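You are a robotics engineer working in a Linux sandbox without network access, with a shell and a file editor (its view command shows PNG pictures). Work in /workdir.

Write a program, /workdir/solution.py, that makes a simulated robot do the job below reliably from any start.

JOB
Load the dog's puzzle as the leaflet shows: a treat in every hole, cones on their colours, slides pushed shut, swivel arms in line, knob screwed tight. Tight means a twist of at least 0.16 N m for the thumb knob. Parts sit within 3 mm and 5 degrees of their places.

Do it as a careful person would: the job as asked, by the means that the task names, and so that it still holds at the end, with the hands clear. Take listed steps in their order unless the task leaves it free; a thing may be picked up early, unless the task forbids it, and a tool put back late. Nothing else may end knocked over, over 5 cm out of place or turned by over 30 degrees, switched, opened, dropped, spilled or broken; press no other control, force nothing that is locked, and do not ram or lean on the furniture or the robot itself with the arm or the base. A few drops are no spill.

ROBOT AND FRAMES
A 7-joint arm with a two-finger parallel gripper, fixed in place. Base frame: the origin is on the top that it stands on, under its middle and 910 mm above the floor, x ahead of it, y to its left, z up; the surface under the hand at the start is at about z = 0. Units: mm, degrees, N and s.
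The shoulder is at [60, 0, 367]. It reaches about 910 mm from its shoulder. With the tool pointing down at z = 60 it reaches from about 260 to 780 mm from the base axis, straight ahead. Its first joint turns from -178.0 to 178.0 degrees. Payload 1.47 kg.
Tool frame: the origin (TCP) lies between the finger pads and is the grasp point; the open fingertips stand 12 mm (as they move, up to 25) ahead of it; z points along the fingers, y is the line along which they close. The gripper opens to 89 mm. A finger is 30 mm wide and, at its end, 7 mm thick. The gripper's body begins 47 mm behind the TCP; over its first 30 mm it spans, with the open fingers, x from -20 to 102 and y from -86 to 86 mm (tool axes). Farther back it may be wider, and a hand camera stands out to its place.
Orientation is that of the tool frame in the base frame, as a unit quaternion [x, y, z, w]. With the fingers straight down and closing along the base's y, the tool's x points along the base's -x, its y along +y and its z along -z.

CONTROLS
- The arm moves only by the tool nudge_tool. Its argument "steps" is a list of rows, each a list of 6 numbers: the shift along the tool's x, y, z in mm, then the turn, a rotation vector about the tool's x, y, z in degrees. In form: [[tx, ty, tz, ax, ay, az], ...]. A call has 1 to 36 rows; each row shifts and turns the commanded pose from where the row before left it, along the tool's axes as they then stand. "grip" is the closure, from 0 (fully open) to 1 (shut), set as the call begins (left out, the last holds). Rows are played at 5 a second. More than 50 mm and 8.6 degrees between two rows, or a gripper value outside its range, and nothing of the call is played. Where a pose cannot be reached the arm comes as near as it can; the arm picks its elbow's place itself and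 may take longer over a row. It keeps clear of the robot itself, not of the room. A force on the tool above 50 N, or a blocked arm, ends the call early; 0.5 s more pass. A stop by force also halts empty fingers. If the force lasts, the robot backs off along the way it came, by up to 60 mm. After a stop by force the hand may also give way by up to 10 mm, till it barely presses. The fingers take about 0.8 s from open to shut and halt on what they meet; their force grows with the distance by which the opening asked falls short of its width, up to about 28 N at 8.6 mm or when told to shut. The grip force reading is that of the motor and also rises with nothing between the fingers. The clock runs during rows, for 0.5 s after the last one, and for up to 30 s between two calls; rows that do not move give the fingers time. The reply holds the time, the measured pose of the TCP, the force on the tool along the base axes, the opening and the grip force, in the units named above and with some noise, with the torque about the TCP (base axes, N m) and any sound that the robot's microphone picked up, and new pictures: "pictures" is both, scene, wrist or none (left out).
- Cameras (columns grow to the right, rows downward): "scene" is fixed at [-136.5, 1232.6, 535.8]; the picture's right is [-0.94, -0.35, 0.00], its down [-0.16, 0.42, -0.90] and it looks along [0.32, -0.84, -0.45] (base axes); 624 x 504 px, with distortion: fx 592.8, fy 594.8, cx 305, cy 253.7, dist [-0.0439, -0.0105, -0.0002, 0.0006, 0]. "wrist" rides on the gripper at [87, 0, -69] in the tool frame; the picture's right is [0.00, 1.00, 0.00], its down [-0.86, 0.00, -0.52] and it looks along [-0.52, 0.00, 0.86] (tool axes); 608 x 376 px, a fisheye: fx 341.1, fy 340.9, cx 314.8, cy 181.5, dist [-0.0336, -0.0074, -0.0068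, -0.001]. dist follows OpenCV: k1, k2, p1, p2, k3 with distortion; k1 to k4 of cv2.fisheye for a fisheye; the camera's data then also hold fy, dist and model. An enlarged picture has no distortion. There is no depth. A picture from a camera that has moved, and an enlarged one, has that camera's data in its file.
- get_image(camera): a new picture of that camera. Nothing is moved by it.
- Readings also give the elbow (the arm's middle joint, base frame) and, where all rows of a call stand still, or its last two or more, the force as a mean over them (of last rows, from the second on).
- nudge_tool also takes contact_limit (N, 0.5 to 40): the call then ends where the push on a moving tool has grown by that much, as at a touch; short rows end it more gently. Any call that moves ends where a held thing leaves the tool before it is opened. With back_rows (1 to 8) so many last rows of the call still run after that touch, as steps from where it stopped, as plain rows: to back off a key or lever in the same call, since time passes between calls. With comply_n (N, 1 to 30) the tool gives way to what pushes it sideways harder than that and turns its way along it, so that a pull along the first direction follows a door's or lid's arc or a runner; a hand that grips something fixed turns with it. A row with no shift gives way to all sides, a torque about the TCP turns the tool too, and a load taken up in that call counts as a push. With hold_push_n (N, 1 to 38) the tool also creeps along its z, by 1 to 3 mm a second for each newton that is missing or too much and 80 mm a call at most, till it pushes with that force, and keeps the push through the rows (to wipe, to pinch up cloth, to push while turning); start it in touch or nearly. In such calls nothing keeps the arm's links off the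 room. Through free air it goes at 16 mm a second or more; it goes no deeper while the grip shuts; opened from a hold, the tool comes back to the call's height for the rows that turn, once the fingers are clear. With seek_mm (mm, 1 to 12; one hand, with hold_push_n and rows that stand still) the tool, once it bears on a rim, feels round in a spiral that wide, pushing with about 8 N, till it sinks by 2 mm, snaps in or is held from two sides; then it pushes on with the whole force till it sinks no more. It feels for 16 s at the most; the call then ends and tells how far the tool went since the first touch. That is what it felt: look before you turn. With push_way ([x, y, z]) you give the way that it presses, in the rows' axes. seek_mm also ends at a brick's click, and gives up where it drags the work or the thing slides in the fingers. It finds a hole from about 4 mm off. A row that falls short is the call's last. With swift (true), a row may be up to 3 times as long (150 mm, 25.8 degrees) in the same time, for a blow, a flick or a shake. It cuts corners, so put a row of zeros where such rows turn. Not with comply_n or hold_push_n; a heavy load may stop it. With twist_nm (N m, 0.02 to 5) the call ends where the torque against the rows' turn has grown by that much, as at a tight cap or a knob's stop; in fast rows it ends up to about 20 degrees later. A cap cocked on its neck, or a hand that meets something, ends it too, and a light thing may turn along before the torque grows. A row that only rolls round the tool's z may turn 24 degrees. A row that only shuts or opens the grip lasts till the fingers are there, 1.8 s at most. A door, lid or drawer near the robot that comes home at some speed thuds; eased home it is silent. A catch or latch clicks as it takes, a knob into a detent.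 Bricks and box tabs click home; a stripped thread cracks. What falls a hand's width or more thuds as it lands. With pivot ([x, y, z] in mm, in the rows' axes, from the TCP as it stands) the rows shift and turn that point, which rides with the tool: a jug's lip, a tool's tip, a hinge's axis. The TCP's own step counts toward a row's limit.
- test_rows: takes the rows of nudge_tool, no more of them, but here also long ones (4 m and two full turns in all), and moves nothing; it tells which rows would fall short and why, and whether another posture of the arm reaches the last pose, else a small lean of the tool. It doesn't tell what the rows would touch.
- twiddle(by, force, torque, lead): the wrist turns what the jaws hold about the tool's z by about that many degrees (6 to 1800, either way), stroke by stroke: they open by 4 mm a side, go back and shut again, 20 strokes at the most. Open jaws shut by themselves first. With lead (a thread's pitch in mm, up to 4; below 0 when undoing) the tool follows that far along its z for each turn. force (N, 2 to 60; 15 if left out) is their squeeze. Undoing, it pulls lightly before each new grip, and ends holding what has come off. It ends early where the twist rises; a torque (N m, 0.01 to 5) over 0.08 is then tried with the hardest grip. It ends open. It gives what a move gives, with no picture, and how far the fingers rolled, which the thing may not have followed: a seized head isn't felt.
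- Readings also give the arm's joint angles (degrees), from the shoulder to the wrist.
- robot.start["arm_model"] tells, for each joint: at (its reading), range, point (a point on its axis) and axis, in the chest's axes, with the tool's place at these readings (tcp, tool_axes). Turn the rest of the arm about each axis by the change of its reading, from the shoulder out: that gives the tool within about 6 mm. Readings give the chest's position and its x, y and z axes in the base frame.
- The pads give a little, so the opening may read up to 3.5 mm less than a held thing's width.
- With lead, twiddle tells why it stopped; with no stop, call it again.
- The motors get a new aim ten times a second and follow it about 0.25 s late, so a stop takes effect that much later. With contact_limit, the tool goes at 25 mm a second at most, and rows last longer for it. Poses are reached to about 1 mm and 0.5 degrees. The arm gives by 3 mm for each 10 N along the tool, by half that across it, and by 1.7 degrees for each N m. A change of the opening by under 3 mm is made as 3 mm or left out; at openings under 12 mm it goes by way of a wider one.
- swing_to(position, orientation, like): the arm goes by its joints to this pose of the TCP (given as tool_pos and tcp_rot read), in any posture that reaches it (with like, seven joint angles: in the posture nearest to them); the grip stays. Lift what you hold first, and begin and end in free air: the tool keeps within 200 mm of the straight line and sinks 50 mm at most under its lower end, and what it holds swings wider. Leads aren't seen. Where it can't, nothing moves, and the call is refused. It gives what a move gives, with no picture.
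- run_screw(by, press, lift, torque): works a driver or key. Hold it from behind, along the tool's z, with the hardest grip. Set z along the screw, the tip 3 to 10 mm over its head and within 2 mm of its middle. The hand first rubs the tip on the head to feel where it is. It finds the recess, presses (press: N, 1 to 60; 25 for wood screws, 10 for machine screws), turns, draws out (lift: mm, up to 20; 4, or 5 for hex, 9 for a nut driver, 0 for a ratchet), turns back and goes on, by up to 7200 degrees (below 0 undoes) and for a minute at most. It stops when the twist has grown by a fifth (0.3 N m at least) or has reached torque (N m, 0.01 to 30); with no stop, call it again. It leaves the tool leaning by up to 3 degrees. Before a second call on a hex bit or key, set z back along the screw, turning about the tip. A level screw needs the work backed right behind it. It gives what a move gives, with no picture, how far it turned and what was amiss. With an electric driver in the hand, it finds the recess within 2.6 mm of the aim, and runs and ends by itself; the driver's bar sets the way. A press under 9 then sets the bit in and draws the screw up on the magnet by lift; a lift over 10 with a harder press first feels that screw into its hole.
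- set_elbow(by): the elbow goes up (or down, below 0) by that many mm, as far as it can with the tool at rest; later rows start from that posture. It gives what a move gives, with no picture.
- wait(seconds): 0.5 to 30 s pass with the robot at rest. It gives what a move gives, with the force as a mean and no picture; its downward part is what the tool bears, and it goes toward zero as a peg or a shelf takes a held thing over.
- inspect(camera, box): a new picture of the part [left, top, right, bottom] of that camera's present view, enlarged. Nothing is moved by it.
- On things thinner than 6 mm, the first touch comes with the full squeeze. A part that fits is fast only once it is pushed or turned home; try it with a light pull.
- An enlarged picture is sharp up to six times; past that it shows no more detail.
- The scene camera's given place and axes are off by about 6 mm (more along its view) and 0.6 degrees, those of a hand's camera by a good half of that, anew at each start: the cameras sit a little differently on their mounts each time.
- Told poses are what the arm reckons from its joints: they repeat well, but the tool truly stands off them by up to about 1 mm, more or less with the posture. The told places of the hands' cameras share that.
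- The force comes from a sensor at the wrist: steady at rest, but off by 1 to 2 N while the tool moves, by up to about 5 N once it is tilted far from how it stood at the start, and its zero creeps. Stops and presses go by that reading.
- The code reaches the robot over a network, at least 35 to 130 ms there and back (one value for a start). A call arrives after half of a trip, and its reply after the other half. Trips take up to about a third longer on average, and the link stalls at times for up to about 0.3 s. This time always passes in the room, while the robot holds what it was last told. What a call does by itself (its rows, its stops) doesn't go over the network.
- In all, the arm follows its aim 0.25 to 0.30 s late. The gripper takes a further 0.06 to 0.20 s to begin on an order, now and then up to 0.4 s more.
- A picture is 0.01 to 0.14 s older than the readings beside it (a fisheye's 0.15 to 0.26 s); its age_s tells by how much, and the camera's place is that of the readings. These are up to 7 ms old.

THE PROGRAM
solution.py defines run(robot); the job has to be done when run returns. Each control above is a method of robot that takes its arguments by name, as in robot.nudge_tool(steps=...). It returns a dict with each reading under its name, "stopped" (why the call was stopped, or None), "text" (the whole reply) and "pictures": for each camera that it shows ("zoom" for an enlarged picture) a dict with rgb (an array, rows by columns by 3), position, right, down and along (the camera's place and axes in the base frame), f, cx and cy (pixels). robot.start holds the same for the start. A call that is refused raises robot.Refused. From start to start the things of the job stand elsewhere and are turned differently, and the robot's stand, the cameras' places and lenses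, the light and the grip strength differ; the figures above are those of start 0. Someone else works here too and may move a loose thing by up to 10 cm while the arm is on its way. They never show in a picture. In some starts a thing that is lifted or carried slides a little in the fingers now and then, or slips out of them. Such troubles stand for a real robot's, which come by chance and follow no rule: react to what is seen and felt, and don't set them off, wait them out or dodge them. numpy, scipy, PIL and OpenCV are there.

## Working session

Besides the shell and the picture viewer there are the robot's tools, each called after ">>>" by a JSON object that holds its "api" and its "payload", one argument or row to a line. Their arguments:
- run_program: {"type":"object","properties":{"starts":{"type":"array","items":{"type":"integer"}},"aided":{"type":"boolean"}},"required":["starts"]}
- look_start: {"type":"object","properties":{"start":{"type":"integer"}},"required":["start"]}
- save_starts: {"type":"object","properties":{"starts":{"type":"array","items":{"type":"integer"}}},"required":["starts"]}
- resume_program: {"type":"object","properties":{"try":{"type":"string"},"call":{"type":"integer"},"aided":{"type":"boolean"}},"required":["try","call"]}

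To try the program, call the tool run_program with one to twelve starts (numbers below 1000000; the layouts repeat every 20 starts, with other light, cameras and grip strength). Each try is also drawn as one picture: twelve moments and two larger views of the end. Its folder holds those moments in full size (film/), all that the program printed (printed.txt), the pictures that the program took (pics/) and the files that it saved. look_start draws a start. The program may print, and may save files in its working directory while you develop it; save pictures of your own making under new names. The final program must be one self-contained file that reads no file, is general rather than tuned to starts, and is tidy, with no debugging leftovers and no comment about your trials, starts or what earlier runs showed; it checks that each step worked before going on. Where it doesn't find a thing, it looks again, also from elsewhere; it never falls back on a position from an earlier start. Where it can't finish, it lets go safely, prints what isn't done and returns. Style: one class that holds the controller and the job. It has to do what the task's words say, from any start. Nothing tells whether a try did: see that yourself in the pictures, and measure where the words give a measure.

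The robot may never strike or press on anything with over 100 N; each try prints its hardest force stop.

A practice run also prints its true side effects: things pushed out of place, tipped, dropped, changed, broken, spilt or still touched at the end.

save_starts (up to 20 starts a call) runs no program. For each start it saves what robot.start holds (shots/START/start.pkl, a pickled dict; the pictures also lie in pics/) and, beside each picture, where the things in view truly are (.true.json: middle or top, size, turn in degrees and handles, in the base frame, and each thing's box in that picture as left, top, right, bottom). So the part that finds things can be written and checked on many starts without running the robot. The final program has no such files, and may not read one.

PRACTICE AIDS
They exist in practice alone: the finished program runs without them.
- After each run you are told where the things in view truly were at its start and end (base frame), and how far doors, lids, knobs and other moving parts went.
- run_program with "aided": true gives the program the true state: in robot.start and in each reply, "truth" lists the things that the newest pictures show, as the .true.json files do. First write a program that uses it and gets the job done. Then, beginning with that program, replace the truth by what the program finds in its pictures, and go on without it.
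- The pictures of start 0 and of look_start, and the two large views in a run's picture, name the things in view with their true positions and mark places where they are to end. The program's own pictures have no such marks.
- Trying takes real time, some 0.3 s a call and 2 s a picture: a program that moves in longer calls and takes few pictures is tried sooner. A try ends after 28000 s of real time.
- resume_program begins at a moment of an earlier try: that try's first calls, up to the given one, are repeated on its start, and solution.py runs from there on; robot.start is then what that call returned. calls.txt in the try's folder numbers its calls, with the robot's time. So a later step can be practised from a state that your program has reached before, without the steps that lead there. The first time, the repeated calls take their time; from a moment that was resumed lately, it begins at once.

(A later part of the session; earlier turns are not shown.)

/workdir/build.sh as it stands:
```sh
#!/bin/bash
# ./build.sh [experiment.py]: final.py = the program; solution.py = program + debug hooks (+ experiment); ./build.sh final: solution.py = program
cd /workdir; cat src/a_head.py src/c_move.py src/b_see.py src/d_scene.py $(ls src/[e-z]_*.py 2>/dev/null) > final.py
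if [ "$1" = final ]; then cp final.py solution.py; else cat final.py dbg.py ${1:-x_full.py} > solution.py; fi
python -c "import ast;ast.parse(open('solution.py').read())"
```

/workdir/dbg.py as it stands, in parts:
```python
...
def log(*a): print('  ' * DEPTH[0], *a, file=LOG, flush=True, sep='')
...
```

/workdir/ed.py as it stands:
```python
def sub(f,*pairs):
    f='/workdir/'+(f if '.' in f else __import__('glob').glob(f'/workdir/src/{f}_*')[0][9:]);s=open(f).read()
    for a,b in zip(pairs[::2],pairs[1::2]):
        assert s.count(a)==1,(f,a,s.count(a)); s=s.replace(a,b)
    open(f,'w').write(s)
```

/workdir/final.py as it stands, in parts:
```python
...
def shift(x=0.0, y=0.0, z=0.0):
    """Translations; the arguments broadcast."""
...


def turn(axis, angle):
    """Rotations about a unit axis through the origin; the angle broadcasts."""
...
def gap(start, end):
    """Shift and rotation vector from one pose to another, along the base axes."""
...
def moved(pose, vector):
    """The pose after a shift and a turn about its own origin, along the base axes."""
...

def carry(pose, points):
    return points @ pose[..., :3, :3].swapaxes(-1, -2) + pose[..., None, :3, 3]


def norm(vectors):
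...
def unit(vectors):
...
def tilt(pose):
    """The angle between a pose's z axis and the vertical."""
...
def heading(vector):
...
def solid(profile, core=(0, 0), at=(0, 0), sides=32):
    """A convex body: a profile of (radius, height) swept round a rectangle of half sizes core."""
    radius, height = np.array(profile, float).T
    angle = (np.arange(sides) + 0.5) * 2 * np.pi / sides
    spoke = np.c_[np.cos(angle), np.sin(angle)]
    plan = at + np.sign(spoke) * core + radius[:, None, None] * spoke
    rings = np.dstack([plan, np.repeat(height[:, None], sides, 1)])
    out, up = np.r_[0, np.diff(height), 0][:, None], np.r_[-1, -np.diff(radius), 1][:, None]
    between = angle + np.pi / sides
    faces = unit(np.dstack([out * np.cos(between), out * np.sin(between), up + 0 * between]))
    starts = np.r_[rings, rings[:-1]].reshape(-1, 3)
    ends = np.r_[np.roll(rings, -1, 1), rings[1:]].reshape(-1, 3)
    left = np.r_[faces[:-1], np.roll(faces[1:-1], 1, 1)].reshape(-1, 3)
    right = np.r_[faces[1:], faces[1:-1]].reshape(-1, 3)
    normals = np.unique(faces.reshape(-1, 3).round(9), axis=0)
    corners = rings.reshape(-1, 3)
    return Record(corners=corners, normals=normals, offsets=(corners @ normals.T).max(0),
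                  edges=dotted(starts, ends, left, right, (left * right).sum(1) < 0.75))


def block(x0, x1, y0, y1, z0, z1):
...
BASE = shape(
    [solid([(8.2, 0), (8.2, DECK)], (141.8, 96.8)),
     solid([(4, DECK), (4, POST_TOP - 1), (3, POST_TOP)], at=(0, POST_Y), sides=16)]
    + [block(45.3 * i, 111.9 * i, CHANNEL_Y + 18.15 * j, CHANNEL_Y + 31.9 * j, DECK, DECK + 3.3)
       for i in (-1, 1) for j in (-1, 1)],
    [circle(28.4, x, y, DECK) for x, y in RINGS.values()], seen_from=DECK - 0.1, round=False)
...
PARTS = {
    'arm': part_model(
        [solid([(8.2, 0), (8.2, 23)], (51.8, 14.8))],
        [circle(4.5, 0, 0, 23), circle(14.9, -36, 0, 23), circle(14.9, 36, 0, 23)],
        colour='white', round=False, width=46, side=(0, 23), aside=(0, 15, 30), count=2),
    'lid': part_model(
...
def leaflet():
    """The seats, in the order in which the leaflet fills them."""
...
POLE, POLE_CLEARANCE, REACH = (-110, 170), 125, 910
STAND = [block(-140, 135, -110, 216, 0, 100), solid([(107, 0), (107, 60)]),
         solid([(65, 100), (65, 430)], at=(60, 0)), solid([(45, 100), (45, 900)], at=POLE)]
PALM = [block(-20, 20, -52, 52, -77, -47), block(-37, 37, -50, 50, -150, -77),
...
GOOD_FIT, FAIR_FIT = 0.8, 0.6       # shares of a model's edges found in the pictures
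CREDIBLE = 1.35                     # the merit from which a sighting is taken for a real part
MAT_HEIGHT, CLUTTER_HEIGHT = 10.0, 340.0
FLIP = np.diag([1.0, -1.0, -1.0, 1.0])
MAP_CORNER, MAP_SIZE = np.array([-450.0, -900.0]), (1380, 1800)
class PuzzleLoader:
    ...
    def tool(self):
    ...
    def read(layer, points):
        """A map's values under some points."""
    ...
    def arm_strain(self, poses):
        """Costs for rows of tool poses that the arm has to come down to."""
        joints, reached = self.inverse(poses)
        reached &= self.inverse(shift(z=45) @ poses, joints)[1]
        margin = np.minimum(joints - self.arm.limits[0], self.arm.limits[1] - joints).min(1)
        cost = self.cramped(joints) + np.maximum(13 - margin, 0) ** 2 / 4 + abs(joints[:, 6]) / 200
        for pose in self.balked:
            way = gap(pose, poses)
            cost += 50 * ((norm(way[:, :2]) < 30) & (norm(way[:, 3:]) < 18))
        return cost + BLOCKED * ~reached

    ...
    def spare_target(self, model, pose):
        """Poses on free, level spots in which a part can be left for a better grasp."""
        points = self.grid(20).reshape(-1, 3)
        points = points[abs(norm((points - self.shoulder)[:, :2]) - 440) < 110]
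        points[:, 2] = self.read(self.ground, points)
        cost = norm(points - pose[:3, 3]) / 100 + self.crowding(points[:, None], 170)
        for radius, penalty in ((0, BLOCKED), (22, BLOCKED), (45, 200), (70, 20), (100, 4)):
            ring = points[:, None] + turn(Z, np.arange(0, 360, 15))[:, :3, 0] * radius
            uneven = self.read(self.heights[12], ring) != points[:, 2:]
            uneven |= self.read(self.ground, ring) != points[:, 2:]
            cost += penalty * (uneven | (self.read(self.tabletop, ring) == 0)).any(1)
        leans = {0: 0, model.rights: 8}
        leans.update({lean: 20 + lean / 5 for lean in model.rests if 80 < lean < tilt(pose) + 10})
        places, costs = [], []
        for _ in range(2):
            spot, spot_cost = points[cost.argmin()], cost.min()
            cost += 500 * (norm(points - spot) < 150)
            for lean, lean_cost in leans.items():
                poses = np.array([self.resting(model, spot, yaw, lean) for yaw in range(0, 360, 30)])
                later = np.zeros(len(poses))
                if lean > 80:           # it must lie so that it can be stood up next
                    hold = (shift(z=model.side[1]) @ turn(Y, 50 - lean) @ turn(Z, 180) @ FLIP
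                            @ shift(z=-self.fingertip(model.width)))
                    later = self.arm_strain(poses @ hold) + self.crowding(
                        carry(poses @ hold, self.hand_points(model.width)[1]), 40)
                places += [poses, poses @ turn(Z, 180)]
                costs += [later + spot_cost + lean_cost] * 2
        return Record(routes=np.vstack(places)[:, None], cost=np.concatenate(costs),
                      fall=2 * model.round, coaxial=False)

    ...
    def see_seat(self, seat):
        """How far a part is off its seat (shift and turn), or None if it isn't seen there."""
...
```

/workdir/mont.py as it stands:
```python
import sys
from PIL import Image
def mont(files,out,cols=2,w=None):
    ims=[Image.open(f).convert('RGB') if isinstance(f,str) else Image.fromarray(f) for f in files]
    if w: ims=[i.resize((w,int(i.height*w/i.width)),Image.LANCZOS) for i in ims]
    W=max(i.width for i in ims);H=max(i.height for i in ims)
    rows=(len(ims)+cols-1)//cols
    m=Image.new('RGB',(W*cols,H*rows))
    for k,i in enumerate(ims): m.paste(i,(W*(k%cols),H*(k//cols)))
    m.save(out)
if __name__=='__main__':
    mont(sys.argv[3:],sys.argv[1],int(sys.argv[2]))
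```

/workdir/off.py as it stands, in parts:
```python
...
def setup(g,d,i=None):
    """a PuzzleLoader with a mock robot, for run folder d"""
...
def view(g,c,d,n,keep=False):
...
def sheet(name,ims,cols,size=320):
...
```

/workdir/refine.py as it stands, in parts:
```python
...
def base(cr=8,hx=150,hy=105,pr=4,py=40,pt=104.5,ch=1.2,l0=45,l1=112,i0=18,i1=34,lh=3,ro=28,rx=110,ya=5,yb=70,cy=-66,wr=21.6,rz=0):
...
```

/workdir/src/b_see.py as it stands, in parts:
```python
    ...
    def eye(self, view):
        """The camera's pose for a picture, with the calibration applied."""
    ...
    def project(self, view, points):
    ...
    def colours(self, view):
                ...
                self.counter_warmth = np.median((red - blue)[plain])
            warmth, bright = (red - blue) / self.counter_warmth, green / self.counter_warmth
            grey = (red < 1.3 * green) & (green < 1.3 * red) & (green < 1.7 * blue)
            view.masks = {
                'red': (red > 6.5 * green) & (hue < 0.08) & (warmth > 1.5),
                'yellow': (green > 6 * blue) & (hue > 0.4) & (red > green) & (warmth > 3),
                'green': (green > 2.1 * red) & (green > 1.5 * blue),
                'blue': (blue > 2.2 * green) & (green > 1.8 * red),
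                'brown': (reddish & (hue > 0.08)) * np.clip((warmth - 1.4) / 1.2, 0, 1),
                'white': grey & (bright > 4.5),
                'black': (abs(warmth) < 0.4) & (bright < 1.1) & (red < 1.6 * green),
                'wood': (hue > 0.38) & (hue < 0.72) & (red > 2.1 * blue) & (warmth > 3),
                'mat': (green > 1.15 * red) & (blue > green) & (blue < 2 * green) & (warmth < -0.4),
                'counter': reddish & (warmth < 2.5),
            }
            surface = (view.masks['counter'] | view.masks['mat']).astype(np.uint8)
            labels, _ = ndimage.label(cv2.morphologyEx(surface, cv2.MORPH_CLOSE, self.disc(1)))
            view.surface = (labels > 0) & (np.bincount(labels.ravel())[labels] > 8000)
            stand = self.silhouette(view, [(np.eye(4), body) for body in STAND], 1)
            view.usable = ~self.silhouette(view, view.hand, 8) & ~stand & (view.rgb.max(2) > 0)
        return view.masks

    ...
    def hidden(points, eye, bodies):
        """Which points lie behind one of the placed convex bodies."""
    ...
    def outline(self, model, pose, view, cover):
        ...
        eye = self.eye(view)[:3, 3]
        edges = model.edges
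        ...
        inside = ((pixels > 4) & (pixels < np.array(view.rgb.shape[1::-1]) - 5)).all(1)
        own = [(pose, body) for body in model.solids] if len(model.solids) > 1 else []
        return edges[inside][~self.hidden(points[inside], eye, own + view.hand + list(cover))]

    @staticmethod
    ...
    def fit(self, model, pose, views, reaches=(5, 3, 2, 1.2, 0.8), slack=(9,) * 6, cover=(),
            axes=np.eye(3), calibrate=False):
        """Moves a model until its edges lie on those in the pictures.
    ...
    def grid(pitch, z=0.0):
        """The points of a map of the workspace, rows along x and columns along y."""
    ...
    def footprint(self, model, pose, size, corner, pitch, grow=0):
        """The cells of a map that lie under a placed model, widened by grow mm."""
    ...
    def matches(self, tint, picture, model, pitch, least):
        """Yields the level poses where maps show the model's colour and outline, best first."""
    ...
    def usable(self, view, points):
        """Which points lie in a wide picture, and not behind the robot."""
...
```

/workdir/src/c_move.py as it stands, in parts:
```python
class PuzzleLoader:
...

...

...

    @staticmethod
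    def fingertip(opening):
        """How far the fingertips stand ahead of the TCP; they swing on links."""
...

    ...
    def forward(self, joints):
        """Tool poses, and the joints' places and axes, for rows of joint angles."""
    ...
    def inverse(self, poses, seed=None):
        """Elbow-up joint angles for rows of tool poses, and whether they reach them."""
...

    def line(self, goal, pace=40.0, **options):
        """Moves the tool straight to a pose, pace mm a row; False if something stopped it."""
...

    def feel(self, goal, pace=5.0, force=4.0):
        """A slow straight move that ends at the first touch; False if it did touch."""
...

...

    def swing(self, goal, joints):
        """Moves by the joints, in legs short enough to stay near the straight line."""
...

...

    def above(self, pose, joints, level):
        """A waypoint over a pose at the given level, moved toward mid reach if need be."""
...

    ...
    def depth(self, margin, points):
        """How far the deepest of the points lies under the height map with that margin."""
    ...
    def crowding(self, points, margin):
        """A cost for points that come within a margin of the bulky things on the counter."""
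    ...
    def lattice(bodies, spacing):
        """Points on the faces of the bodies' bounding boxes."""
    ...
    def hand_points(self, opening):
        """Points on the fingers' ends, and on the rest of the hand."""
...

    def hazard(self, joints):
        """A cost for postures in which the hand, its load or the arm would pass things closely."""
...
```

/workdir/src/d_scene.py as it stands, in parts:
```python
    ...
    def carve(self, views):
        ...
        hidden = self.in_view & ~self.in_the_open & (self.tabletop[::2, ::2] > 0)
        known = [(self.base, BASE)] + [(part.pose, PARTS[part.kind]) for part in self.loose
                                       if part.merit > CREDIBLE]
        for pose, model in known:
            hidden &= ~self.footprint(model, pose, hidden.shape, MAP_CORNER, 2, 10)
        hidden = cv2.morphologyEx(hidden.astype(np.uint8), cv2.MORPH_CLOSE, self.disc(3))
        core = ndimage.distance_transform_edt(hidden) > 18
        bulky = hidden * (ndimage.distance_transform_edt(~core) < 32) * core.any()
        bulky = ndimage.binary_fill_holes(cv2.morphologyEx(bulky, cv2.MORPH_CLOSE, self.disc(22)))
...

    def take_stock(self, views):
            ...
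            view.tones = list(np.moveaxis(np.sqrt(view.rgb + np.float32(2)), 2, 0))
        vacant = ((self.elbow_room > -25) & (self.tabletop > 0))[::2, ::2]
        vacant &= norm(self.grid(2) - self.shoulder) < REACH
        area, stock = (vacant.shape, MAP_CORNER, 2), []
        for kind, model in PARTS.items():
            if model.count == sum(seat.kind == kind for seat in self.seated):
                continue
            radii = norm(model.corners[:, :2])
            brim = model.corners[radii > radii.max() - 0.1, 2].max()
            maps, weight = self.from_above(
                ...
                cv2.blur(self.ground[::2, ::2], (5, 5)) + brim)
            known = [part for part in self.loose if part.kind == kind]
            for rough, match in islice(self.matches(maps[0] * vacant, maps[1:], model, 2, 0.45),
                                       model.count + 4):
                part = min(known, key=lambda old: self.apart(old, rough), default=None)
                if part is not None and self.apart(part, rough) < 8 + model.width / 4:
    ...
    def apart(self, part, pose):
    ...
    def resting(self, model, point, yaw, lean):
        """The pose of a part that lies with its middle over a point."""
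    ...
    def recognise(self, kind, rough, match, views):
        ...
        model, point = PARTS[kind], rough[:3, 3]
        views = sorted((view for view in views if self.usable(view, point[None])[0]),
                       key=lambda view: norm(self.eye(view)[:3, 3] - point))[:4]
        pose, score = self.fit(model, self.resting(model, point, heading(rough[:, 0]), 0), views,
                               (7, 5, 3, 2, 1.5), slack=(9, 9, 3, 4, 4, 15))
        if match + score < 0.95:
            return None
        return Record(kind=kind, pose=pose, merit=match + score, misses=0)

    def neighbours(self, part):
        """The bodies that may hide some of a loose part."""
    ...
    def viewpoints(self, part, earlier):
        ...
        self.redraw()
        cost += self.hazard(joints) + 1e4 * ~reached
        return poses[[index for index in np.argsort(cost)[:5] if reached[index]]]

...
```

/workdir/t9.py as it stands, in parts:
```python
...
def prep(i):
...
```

```bash
cd /workdir && python - <<'EOF'
import glob,re,numpy as np,collections
np.set_printoptions(precision=1,suppress=True,linewidth=200)
D=collections.defaultdict(list);F=collections.defaultdict(list)
for f in sorted(glob.glob('runs/01[23]*/log.txt')):
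    cur=None
    for l in open(f):
        s=l.strip()
        if s.startswith('>fill'): cur=s[6:].split('@')[0].strip()
        m=re.match(r'see_seat (.*?) +-> \[(.*?)\]',s)
        if m:
            v=np.array(m[2].split(),float);k='slidewell' if 'treat' in m[1] and 'slide' in m[1] else 'conewell' if 'treat' in m[1] and 'cone' in m[1] else 'cup' if 'treat' in m[1] else m[1].split()[-1]
            D[k].append([np.hypot(*v[:2]),v[2],np.hypot(*v[3:5]),v[5]])
        m=re.match(r'\. #\d+ nudge_tool g=([\d.]+) .* w([\d.]+) ([\d.]+)N',s)
        if m: F[m[1]].append((float(m[2]),float(m[3])))
for k,v in D.items():
    v=np.array(v);print(k,len(v),'xy',np.sort(v[:,0])[[len(v)//2,-3,-2,-1]],'z',v[:,1].min(),v[:,1].max(),'tilt',v[:,2].max().round(1),'yaw',abs(v[:,3]).max())
for k,v in sorted(F.items()):
    v=np.array(v);print(k,len(v),v.min(0),v.max(0))
EOF
ls runs/013_start1 | grep -v -E '^[vp][0-9]'
```

```text
conewell 36 xy [1.1 1.9 1.9 2.3] z -0.6 0.9 tilt 0.3 yaw 0.0
slidewell 18 xy [1.5 2.1 2.2 2.8] z -0.9 -0.4 tilt 0.4 yaw 0.0
slide 19 xy [1.4 2.3 2.5 3.7] z -1.4 0.7 tilt 1.2 yaw 0.7
cone 32 xy [0.6 1.  1.  1.2] z -1.3 0.4 tilt 0.6 yaw 1.1
arm 16 xy [0.5 0.7 0.8 0.9] z -0.7 0.4 tilt 0.3 yaw 0.4
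cup 30 xy [1.2 2.4 2.8 3. ] z -0.9 -0.2 tilt 0.3 yaw 0.0
lid 7 xy [0.4 0.4 1.4 1.6] z -1.2 -0.3 tilt 2.0 yaw 0.2
knob 5 xy [0.7 0.7 1.2 1.3] z 0.3 0.9 tilt 0.4 yaw 0.3
0.00 21 [88.3  0. ] [88.9  0.2]
0.39 26 [53.4  0. ] [54.4  0.2]
0.40 23 [53.3  0. ] [53.7  0.3]
0.44 37 [48.3  0. ] [50.2  0.1]
0.45 33 [48.3  0. ] [49.7  0.2]
0.57 56 [40.8 17.1] [46.4 27.9]
0.58 9 [37.4  0. ] [37.7  0.2]
0.59 1 [36.4  0. ] [36.4  0. ]
0.66 97 [28.3  0. ] [30.4  0.3]
0.67 89 [28.3  0. ] [29.7  0.2]
0.73 18 [22.8  0. ] [24.6  0.2]
0.74 18 [22.8  0. ] [24.2  0.2]
0.76 24 [20.7  0. ] [30.1 27.2]
0.78 89 [19.9  0.1] [22.1 17.9]
0.86 18 [15.9 16.3] [16.1 19.4]
calls.txt
film
film.png
log.txt
pics
printed.txt
solution.py
```

```bash
cd /workdir && cat > t20.py <<'EOF'
from off import *
import re,sys
exec(open('final.py').read());G=globals()
S={s.name:s for s in leaflet()}
for d in sorted(glob.glob(f'runs/{sys.argv[1]}*')):
    c=setup(G,d);L=open(d+'/log.txt').read().split('\n')
    for i,l in enumerate(L):
        m=re.match(r'\s*see_seat (.*?) +-> \[(.*?)\]',l)
        if not m or not (('treat' in m[1]) == (sys.argv[2]=='t')) or (sys.argv[2]=='s' and 'slide' not in m[1]): continue
        n=int(re.search(r'\[v(\d+)',L[i-1])[1]);v=view(G,c,d,n);seat=S[m[1]];c.seated=[S[k] for k in v.s['seated']]
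        c.close_up=lambda *a:v
        off=c.see_seat(seat)
        if off is None: print(d[5:],m[1],'None');continue
        R=turn(Z,heading(v.tool[:,1])-90)[:3,:3] if sys.argv[2]=='t' else c.base[:3,:3]
        print(d[5:],m[1][-16:],n,(off[:3]@R).round(1),'tilt %.0f'%(180-tilt(v.tool)),'yaw %.0f'%((heading(v.tool[:,1])-heading(c.base[:,0]))%180))
EOF
python t20.py 013 s; python t20.py 013_start1 t
```

```text
013_start0 left slide 80 [ 0.1 -0.7 -1.4] tilt 10 yaw 30
013_start0 right slide 95 [ 0.8 -2.2 -0.6] tilt 30 yaw 164
013_start1 left slide 99 [-0.1 -1.3 -0.7] tilt 10 yaw 30
013_start1 right slide 108 [ 0.8 -1.5 -0.6] tilt 20 yaw 165
013_start18 left slide 80 [-0.5 -0.1  0.3] tilt 30 yaw 30
013_start18 right slide 89 [ 0.5 -1.5 -0.6] tilt 30 yaw 165
013_start5 left slide 87 [-0.6  1.3 -0.3] tilt 10 yaw 0
013_start5 right slide 98 [ 0.6 -3.6 -0.3] tilt 26 yaw 165
013_start5 right slide 100 [ 0.8 -0.3  0.7] tilt 10 yaw 59
013_start7 left slide 91 [-0.5 -0.4 -0.8] tilt 10 yaw 15
013_start7 right slide 104 [ 0.8 -2.4 -0.5] tilt 27 yaw 165
013_start7 right slide 106 [ 1.3 -0.6  0. ] tilt 10 yaw 49
013_start9 left slide 92 [ 0.  -1.3 -1. ] tilt 20 yaw 30
013_start1 er the blue cone 27 [-0.1 -1.7  0.4] tilt 10 yaw 45
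013_start1 r the green cone 36 [-0.9 -0.3  0.1] tilt 0 yaw 60
013_start1  the yellow cone 45 [-1.6  0.1  0.1] tilt 0 yaw 180
013_start1 der the red cone 54 [-0.7 -0.2  0.3] tilt 0 yaw 45
013_start1 r the left slide 65 [-1.2  2.5 -0.7] tilt 10 yaw 165
013_start1  the right slide 74 [-1.9  1.  -0.9] tilt 19 yaw 180
013_start1 in the lower arm 166 [-1.  -0.3 -0.8] tilt 0 yaw 75
013_start1 in the lower arm 175 [-0.1  1.7 -0.8] tilt 20 yaw 120
013_start1 in the upper arm 192 [-2.6  1.2 -0.9] tilt 0 yaw 105
013_start1 in the upper arm 201 [-0.5  1.5 -0.8] tilt 20 yaw 105
013_start18 er the blue cone 26 [-0.7  0.9  0.3] tilt 10 yaw 45
013_start18 r the green cone 35 [-1.5  0.1  0.1] tilt 0 yaw 135
013_start18  the yellow cone 44 [-0.3  1.9  0.5] tilt 13 yaw 135
013_start18 der the red cone 53 [-0.9  0.6  0.7] tilt 10 yaw 60
013_start18 r the left slide 62 [-0.6  0.  -0.8] tilt 20 yaw 15
013_start18  the right slide 71 [-0.2  0.2 -0.7] tilt 30 yaw 0
013_start18 in the lower arm 142 [-0.9  0.7 -0.6] tilt 10 yaw 60
013_start18 in the lower arm 156 [ 0.2  0.1 -0.5] tilt 10 yaw 120
013_start18 in the upper arm 173 [-0.6 -1.4 -0.9] tilt 10 yaw 90
013_start18 in the upper arm 199 [-1.   0.6 -0.7] tilt 10 yaw 150
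```

```bash
cd /workdir && cp -r src src_013 && python - <<'EOF'
import re
from ed import sub
s=open('src/c_move.py').read()
a=s.index("    def line(self");b=s.index("    def feel(")
s=s[:a]+'''    def line(self, goals, pace=40.0, **options):
        """Moves the tool straight to a pose or through several, pace mm a row; False if stopped."""
        poses = [self.aim]
        for goal in np.reshape(goals, (-1, 4, 4)):
            poses += list(between(poses[-1], goal, pace, 6))
        while len(poses) > 1:
            rows = [gap(np.eye(4), np.linalg.inv(before) @ after).tolist()
                    for before, after in zip(poses, poses[1:37])]
            self.state = self.robot.nudge_tool(steps=rows, **options)
            poses = poses[len(rows):]
            self.aim = poses[0]
            if self.state['stopped'] or norm(gap(self.tool(), self.aim)) > 12:
                self.aim = self.tool()
                return False
        return True

'''+s[b:]
a=s.index("    def swing(self");b=s.index("    def above(")
s=s[:a]+'''    def legs(self, start, end):
        """The way between two (pose, posture) stops: straight if the hand hardly turns, or else
        by the joints, in legs short enough to stay near the straight line."""
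        (first, one), (last, other) = start, end
        straight = norm(gap(first, last)[3:]) < 15 and abs(other[0] - one[0]) < 12
        if straight:
            poses = between(first, last, 30, 4)
            joints = np.linspace(one, other, len(poses) + 1)[1:]
        else:
            joints = np.linspace(one, other, int(abs(other - one).max() / 5) + 5)[1:]
            poses = np.r_[self.forward(joints[:-1])[0], last[None]]
        rising = straight and unit((last - first)[:3, 3])[2] > 0.95
        hazard, tight = self.hazard(np.r_[first[None], poses], np.r_[one[None], joints], rising)
        tight = tight[1:] | tight[:-1]
        return [Record(poses=poses[part], posture=joints[part[-1]], straight=straight,
                       tight=tight[part], cost=(hazard[1:] + 1.5 * tight)[part].sum())
                for part in np.array_split(np.arange(len(poses)), abs(other[0] - one[0]) // 65 + 1)]

    def follow(self, leg):
        """Moves along a leg: briskly in the open, by touch where there is little room."""
        tight = leg.tight
        if not (leg.straight or tight.any()):
            goal = leg.poses[-1]
            try:
                self.state = self.robot.swing_to(
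                    position=goal[:3, 3].tolist(), like=leg.posture.tolist(),
                    orientation=Rotation.from_matrix(goal[:3, :3]).as_quat().tolist())
                self.aim = self.tool() if self.state['stopped'] else goal
                return not self.state['stopped']
            except self.robot.Refused:
                tight = ~tight
        trail = np.r_[self.aim[None], leg.poses]
        for run in np.split(np.arange(len(tight)), np.flatnonzero(np.diff(tight)) + 1):
            if not (self.feel(leg.poses[run], 30, 10) if tight[run[0]] else self.line(leg.poses[run])):
                self.line(trail[max(norm(gap(self.aim, trail)).argmin() - 1, 0)], 5)
                return False
        return True

    def travel(self, goal):
        """Takes the hand to a pose through free air, as high as the way needs; False if it can't."""
        (end,), (reached,) = self.inverse(goal[None])
        if not reached:
            return False
        start, top = np.array(self.state['joint angles']), max(self.aim[2, 3], goal[2, 3])
        best, route = np.inf, None
        for extra, level in enumerate([None, *np.minimum(top + np.arange(0, 360, 40), max(top, 440))]):
            if 6 * extra >= best:
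                break
            stops = [] if level is None else [*self.above(self.aim, start, level),
                                              *self.above(goal, end, level)]
            stops = [(self.aim, start), *stops, (goal, end)]
            legs = [leg for pair in zip(stops, stops[1:]) for leg in self.legs(*pair)]
            cost = 6 * extra + sum(leg.cost for leg in legs)
            if cost < best:
                best, route = cost, legs
        return all(self.follow(leg) for leg in route)

'''+s[b:]
a=s.index("    def hazard(self")
s=s[:a]+'''    def hazard(self, poses, joints, rising=False):
        """A cost for poses in which the hand, its load or the arm pass things closely,
        and in which of them there is too little room to move fast."""
        points = np.vstack(self.hand_points(self.state['gripper_width']))
        if self.held:
            load = self.lattice(PARTS[self.held.kind].solids, 15)
            points = np.r_[points, carry(self.held.offset, load)]
        points, cramped = carry(poses, points), self.cramped(joints)
        cost = (np.clip(self.depth(22, points) + 20, 0, 20) + self.crowding(points, 30)
                + 10 * np.clip(self.depth(6, points) + 5, 0, 40) + cramped)
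        low = (self.depth(45, points) > -12) | (points[..., 2].min(-1) < PARTS_HEIGHT)
        return cost, (self.crowding(points, 50) > 0) | (cramped > 8) | (low & (not rising))
'''
open('src/c_move.py','w').write(s)
sub('a','''def carry(pose, points):''','''def between(start, end, length, angle):
    """The poses on the straight way to an end pose, at most that length and angle apart."""
    way = gap(start, end)
    count = int(max(norm(way[:3]) / length, norm(way[3:]) / angle)) + 1
    return np.array([moved(start, way * index / count) for index in range(1, count + 1)])


def carry(pose, points):''',
'''    between = angle + np.pi / sides
    faces = unit(np.dstack([out * np.cos(between), out * np.sin(between), up + 0 * between]))''','''    facing = angle + np.pi / sides
    faces = unit(np.dstack([out * np.cos(facing), out * np.sin(facing), up + 0 * facing]))''',
'MAT_HEIGHT, CLUTTER_HEIGHT = 10.0, 340.0','MAT_HEIGHT, PARTS_HEIGHT, CLUTTER_HEIGHT = 10.0, 70.0, 340.0',
'''STAND = [block(-140, 135, -110, 216, 0, 100), solid([(107, 0), (107, 60)]),
         solid([(65, 100), (65, 430)], at=(60, 0)), solid([(45, 100), (45, 900)], at=POLE)]''',
'''PLATE = block(-140, 135, -110, 216, 62, 100)
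STAND = [PLATE, solid([(107, 0), (107, 62)]), solid([(65, 100), (65, 430)], at=(60, 0)),
         solid([(45, 100), (45, 900)], at=POLE)]''')
sub('b','own + view.hand + list(cover))]','own + robot + list(cover))]',
'''        own = [(pose, body) for body in model.solids] if len(model.solids) > 1 else []
''','''        own = [(pose, body) for body in model.solids] if len(model.solids) > 1 else []
        robot = view.hand + [(np.eye(4), PLATE)]
''',
"np.clip((warmth - 1.4) / 1.2, 0, 1)","np.clip((warmth - 1.2) / 1.3, 0, 1)")
sub('d','''        known = [(self.base, BASE)] + [(part.pose, PARTS[part.kind]) for part in self.loose
                                       if part.merit > CREDIBLE]
''','''        known = [(self.base, BASE), (np.eye(4), PLATE)]
        known += [(part.pose, PARTS[part.kind]) for part in self.loose if part.merit > CREDIBLE]
''','''        vacant &= norm(self.grid(2) - self.shoulder) < REACH
        area, stock = (vacant.shape, MAP_CORNER, 2), []
''','''        vacant &= norm(self.grid(2) - self.shoulder) < REACH
        area = vacant.shape, MAP_CORNER, 2
        stock = [part for part in self.loose if part.merit > CREDIBLE and self.lies_there(part, views)]
        doubted = [part for part in self.loose if not any(part is other for other in stock)]
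        for part in stock:
            vacant &= ~self.footprint(PARTS[part.kind], part.pose, *area, 3)
''','''            known = [part for part in self.loose if part.kind == kind]
''','''            known = [part for part in doubted if part.kind == kind]
''','''    @staticmethod
    def middle(part):''','''    def nearest(self, views, point):
        """The closest of the wide pictures that show a point."""
        return sorted((view for view in views if self.usable(view, point[None])[0]),
                      key=lambda view: norm(self.eye(view)[:3, 3] - point))[:4]

    def lies_there(self, part, views):
        """Whether wide pictures show a part's edges in its known place, or can't tell."""
        point, cover = self.middle(part), self.neighbours(part)
        views = [view for view in self.nearest(views, point)
                 if norm(self.eye(view)[:3, 3] - point) < 600
                 and not self.hidden(point[None], self.eye(view)[:3, 3], cover)[0]]
        return not views or self.fit(PARTS[part.kind], part.pose, views, (4, 3, 2, 1.5),
                                     slack=(4, 4, 1, 2, 2, 4), cover=cover)[1] > FAIR_FIT

    @staticmethod
    def middle(part):''','''        views = sorted((view for view in views if self.usable(view, point[None])[0]),
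                       key=lambda view: norm(self.eye(view)[:3, 3] - point))[:4]
        pose, score = self.fit(model, self.resting(model, point, heading(rough[:, 0]), 0), views,
                               (7, 5, 3, 2, 1.5), slack=(9, 9, 3, 4, 4, 15))
        if match + score < 0.95:
            return None
        return Record(kind=kind, pose=pose, merit=match + score, misses=0)
''','''        pose, score = self.fit(model, self.resting(model, point, heading(rough[:, 0]), 0),
                               self.nearest(views, point), (7, 5, 3, 2, 1.5), slack=(9, 9, 3, 4, 4, 15))
        merit = match + score + min(self.read(self.elbow_room, point) + 8, 0) / 50
        return Record(kind=kind, pose=pose, merit=merit, misses=0) if merit > 0.95 else None
''','''        cost += self.hazard(joints) + 1e4 * ~reached
        return poses[[index for index in np.argsort(cost)[:5] if reached[index]]]''','''        hazard, tight = self.hazard(poses, joints)
        order = np.argsort(cost + hazard + 2 * tight)
        return poses[order[(reached & (hazard < 15))[order]][:5]]''')
sub('e','''        cost = norm(points - pose[:3, 3]) / 100 + self.crowding(points[:, None], 170)
''','''        cost = norm(points - pose[:3, 3]) / 25 + self.crowding(points[:, None], 170)
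        rim = points[:, None] + turn(Z, np.arange(0, 360, 15))[:, :3, 0] * 180
        cost += 40 * (self.read(self.tabletop, rim) == 0).mean(1)
''','reached &= self.inverse(shift(z=45) @ poses, joints)[1]','reached &= self.inverse(shift(z=70) @ poses, joints)[1]')
EOF
./build.sh && python t9.py 013_start18 013_start0 013_start9 013_start7 013_start5 013_start1 2 3 4 10 11 12 14 17
```

```text
start18 15s ar 1.29  li 2.23  sl 1.88  tr 1.75  kn 1.74  [ 470 -288]
_start0 12s ar 2.21  li 2.07  sl 1.71  tr 1.61  kn 1.41  [490 -99]
_start9 14s ar 2.21  li 2.11/1.20x2  sl 1.85  tr 1.55  kn 1.94/1.03x1  [ 366 -253]
_start7 13s ar 1.70  li 2.14  sl 1.75  tr 1.64  kn 1.13  [ 501 -140]
_start5 13s ar MISS1 1.52  li 1.49  sl 1.56  tr 1.12  kn 1.15/1.08x1  [ 358 -183]bl 1.17  
_start1 13s ar MISS1 1.24  li MISS1   sl 1.70  tr 1.79  kn 1.20  [ 398 -203]
      2 13s ar 1.13  li 2.12  sl 1.83  tr 1.44  kn 1.53  [434  -5]
      3 11s ar 2.05  li 2.08/1.30x2  sl 1.79  tr 1.82  kn 1.49  [247  -9]
      4 15s ar 1.58  li 2.28/1.09x3  sl 1.87  tr 1.62  kn 1.66  [  97 -516]
     10 11s ar MISS1 1.14  li 1.72  sl 1.73  tr 1.71  kn 1.52/0.99x1  [ 388 -132]
     11 13s ar 2.08  li 2.03  sl 1.69  tr 1.51  kn 1.36  [ 452 -191]
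     12 14s ar 1.15  li 2.11  sl 1.74  tr 1.36  kn 1.52  [  50 -447]bl MISS1[620 -72] /1.97x1  ye MISS1[492 365] /2.12x1  
     14 12s ar 1.42  li 2.10  sl 1.65  tr 1.57  kn 1.51  [502  67]
     17 12s ar MISS1 1.00  li 2.04/0.96x1  sl 1.74  tr 1.19  kn 1.29  [471  11]
```

```bash
cd /workdir && python t17.py 013_start18 013_start5 013_start1 2 10 17
```

```text
(no output)
```

View /workdir/pics/a.png

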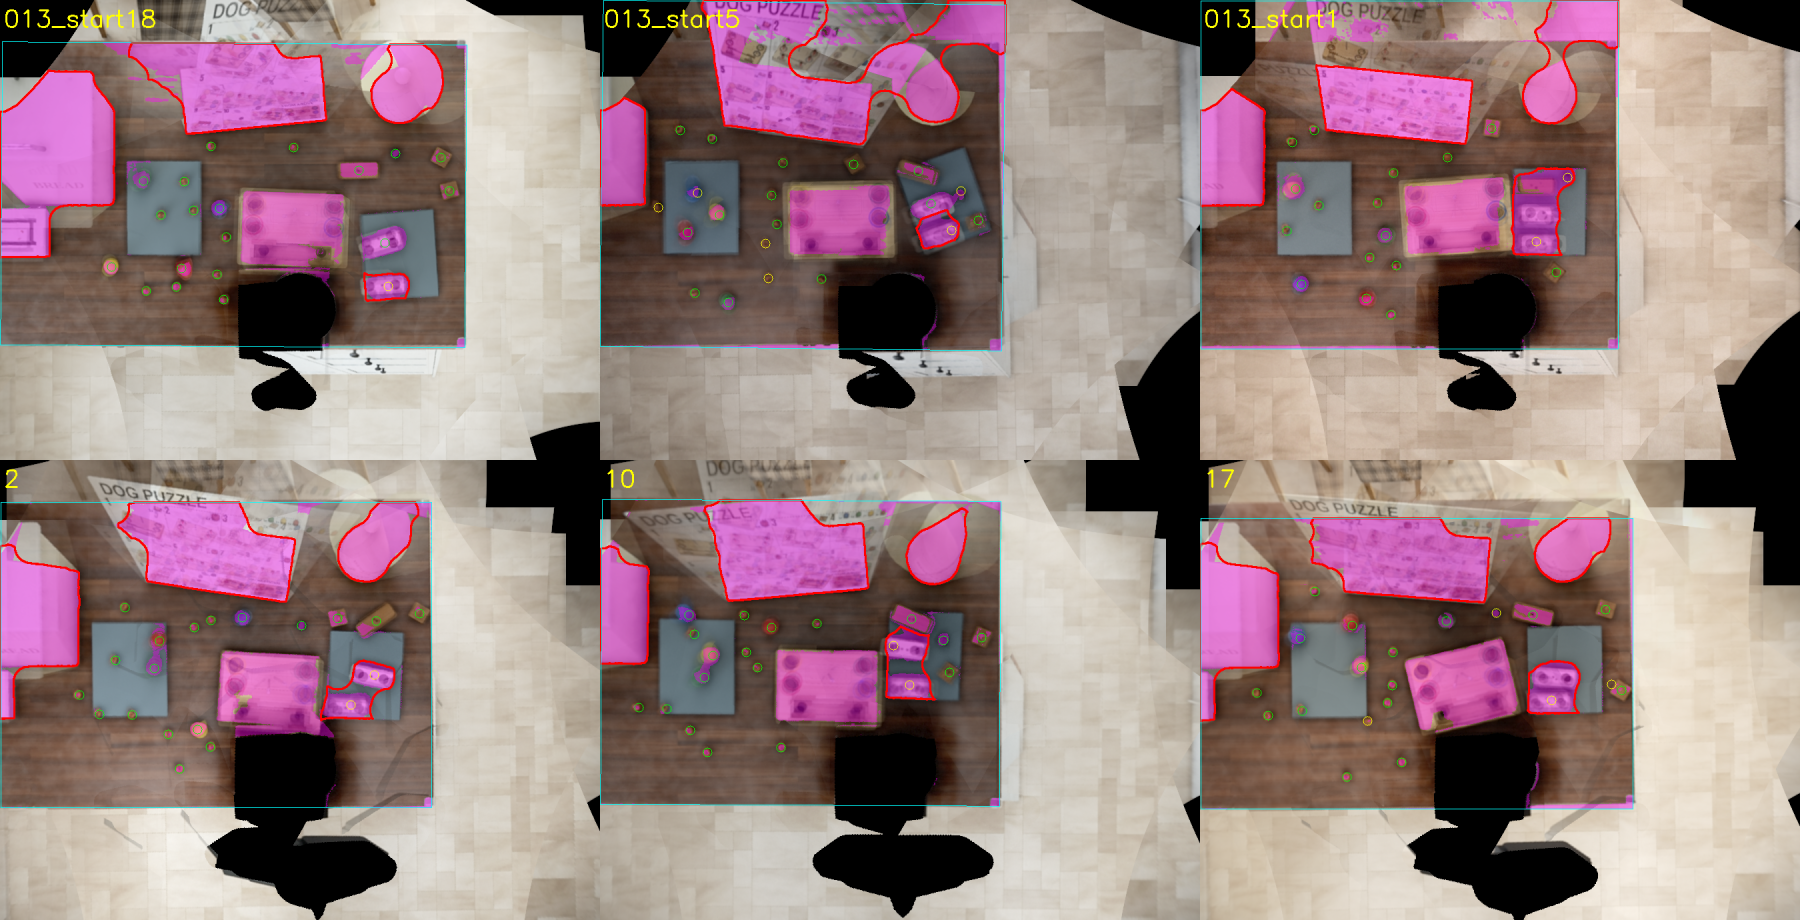

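```bash
cd /workdir && python - <<'EOF'
from ed import sub
sub('b','''            view.surface = (labels > 0) & (np.bincount(labels.ravel())[labels] > 8000)
''','''            area = np.bincount(labels.ravel())[labels]
            view.surface = view.masks['counter'] & (area > 8000) | view.masks['mat'] & (area > 100)
''')
sub('d','core = ndimage.distance_transform_edt(hidden) > 18','core = ndimage.distance_transform_edt(hidden) > 23',
'(ndimage.distance_transform_edt(~core) < 32)','(ndimage.distance_transform_edt(~core) < 40)',
'''        merit = match + score + min(self.read(self.elbow_room, point) + 8, 0) / 50
''','''        merit = match + score
        if merit < 1.6:                     # the leaflet shows likenesses of the parts
            merit += min(self.read(self.elbow_room, point) + 8, 0) / 50
''','''        vacant = ((self.elbow_room > -25) & (self.tabletop > 0))[::2, ::2]
        vacant &= norm(self.grid(2) - self.shoulder) < REACH
''','''        vacant = (self.tabletop[::2, ::2] > 0) & (norm(self.grid(2) - self.shoulder) < REACH)
''','''            for rough, match in islice(self.matches(maps[0] * vacant, maps[1:], model, 2, 0.45),
                                       model.count + 4):
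''','''            tint = maps[0] * vacant * (self.elbow_room[::2, ::2] > (-25 if model.round else -60))
            for rough, match in islice(self.matches(tint, maps[1:], model, 2, 0.45), model.count + 4):
''')
EOF
./build.sh && python t9.py 013_start18 013_start0 013_start9 013_start7 013_start5 013_start1 012_start15 012_start6 2 3 4 10 11 12 13 14 16 17 19;python t17.py 013_start7 013_start5 013_start1 4 11 17
```

```text
start18 15s ar 2.15  li 2.23  sl 1.88  tr 1.75  kn 1.74  [ 470 -288]
_start0 13s ar 2.21  li 2.07  sl 1.71  tr 1.61  kn 1.41  [490 -99]
_start9 14s ar 2.21  li 2.11/1.20x2  sl 1.85  tr 1.55  kn 1.94/1.03x1  [ 366 -253]
_start7 14s ar 1.70  li 2.14  sl 1.75  tr 1.64  kn 1.13  [ 501 -140]
_start5 13s ar 2.07  li 1.49  sl 1.56  tr 1.12  kn 1.15  [ 358 -183]bl 1.17  
_start1 14s ar 0.97  li 1.81  sl 1.70  tr 1.79  kn 1.42  [ 398 -203]
start15 15s ar 2.08  li 2.17  sl 1.85/1.00x1  tr 1.48  kn 1.76  [ 451 -356]
_start6 12s ar 2.19  li 1.79  sl 1.91  tr 1.85  kn 1.55  [ 115 -272]
      2 13s ar 1.98  li 2.12  sl 1.83  tr 1.44  kn 1.53  [434  -5]
      3 12s ar 2.05  li 2.08/1.30x2  sl 1.79  tr 1.82  kn 1.49  [247  -9]
      4 15s ar 2.16  li 2.28/1.09x3  sl 1.87  tr 1.62  kn 1.66  [  97 -516]
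     10 12s ar 1.91  li 2.10  sl 1.73  tr 1.71  kn 1.52  [ 388 -132]
     11 13s ar 2.08  li 2.03  sl 1.69  tr 1.51  kn 1.36  [ 452 -191]
     12 14s ar 2.17  li 2.11  sl 1.74  tr 1.36  kn 1.52  [  50 -447]bl MISS1[620 -72] /1.97x1  ye MISS1[492 365] /2.12x1  
     13 13s ar 2.10  li 2.25/1.12x2  sl 1.76  tr 1.60  kn 1.56  [ 154 -359]
     14 12s ar 1.96  li 2.10  sl 1.65  tr 1.57  kn 1.51  [502  67]
     16 12s ar 2.10  li 2.12  sl 1.72  tr 1.67/1.00x1  kn 1.64  [ 463 -163]
     17 12s ar 1.71  li 2.04/0.96x1  sl 1.74  tr 1.19  kn 1.29  [471  11]
     19 13s ar 2.09  li 2.16/1.13x2  sl 1.88  tr 1.64  kn 1.56  [ 299 -355]
```

View /workdir/pics/a.png

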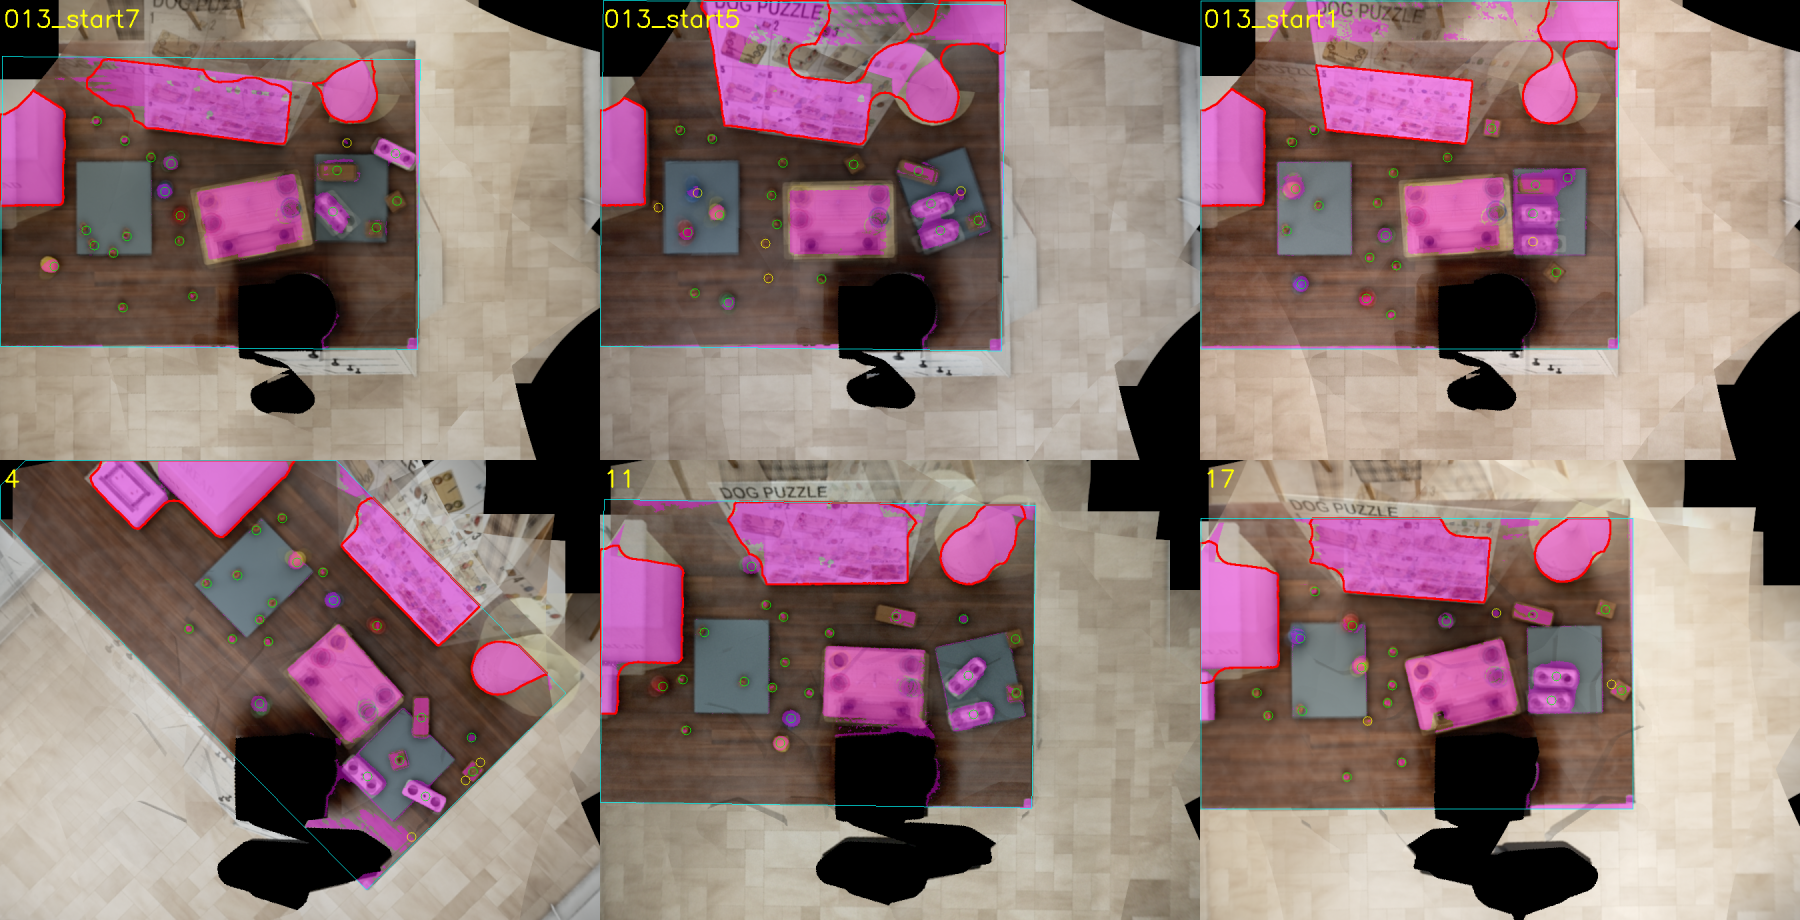

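```bash
cd /workdir && cat > t18.py <<'EOF'
from t9 import *
for run in ['013_start1','013_start5','013_start0','013_start18',10,17]:
    c,V=prep(run)
    print(run,c.balance,round(float(c.counter_warmth),3),'mat cells',(c.ground>0).sum())
    if run!='013_start1': continue
    ims=[]
    for p in np.array([[350,-80,10],[260,-80,10],[300,-230,10],[300,600,10.]]):
        for v in c.nearest(V,p)[:3]:
            u=c.project(v,p[None])[0].astype(int);l=((v.rgb[u[1]-1:u[1]+2,u[0]-1:u[0]+2]/255.)**2.2).mean((0,1))*c.balance
            print(p,v.n,(l*1000).round(1),(l/l[1]).round(2))
    for v in c.nearest(V,np.array([300,-120,10.]))[:3]:
        im=(255*(v.rgb/255.)**.7).astype(np.uint8);ims.append(im.copy());im[v.masks['mat']]=(0,255,255);im[v.masks['counter']]//=2;ims.append(im)
    sheet('a',ims[::2]+ims[1::2],3,560)
EOF
python t18.py
```

```text
013_start1 [0.9  1.   0.95] 0.035 mat cells 81490
[350. -80.  10.] 13 [119.1  50.   18.1] [2.38 1.   0.36]
[350. -80.  10.] 15 [5.2 7.3 8. ] [0.71 1.   1.11]
[350. -80.  10.] 14 [10.6 10.2  8.2] [1.04 1.   0.81]
[260. -80.  10.] 13 [594.8 571.1 445.2] [1.04 1.   0.78]
[260. -80.  10.] 15 [ 8.8 12.4 13.6] [0.71 1.   1.1 ]
[260. -80.  10.] 16 [ 7.5 10.9 11.2] [0.69 1.   1.03]
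[ 300. -230.   10.] 15 [51.2 76.7 82.6] [0.67 1.   1.08]
[ 300. -230.   10.] 5 [64.6 91.6 98.5] [0.71 1.   1.08]
[ 300. -230.   10.] 14 [46.9 68.6 75.3] [0.68 1.   1.1 ]
[300. 600.  10.] 13 [107.7 144.1 146.1] [0.75 1.   1.01]
[300. 600.  10.] 10 [ 79.9 109.  113.6] [0.73 1.   1.04]
[300. 600.  10.] 11 [ 85.  117.2 121.4] [0.73 1.   1.04]
013_start5 [1.03 1.   0.87] 0.018 mat cells 120714
013_start0 [1.09 1.   0.82] 0.019 mat cells 119639
013_start18 [1.09 1.   0.92] 0.037 mat cells 117450
10 [1.02 1.   0.96] 0.027 mat cells 118001
17 [0.9  1.   1.11] 0.07 mat cells 118208
```

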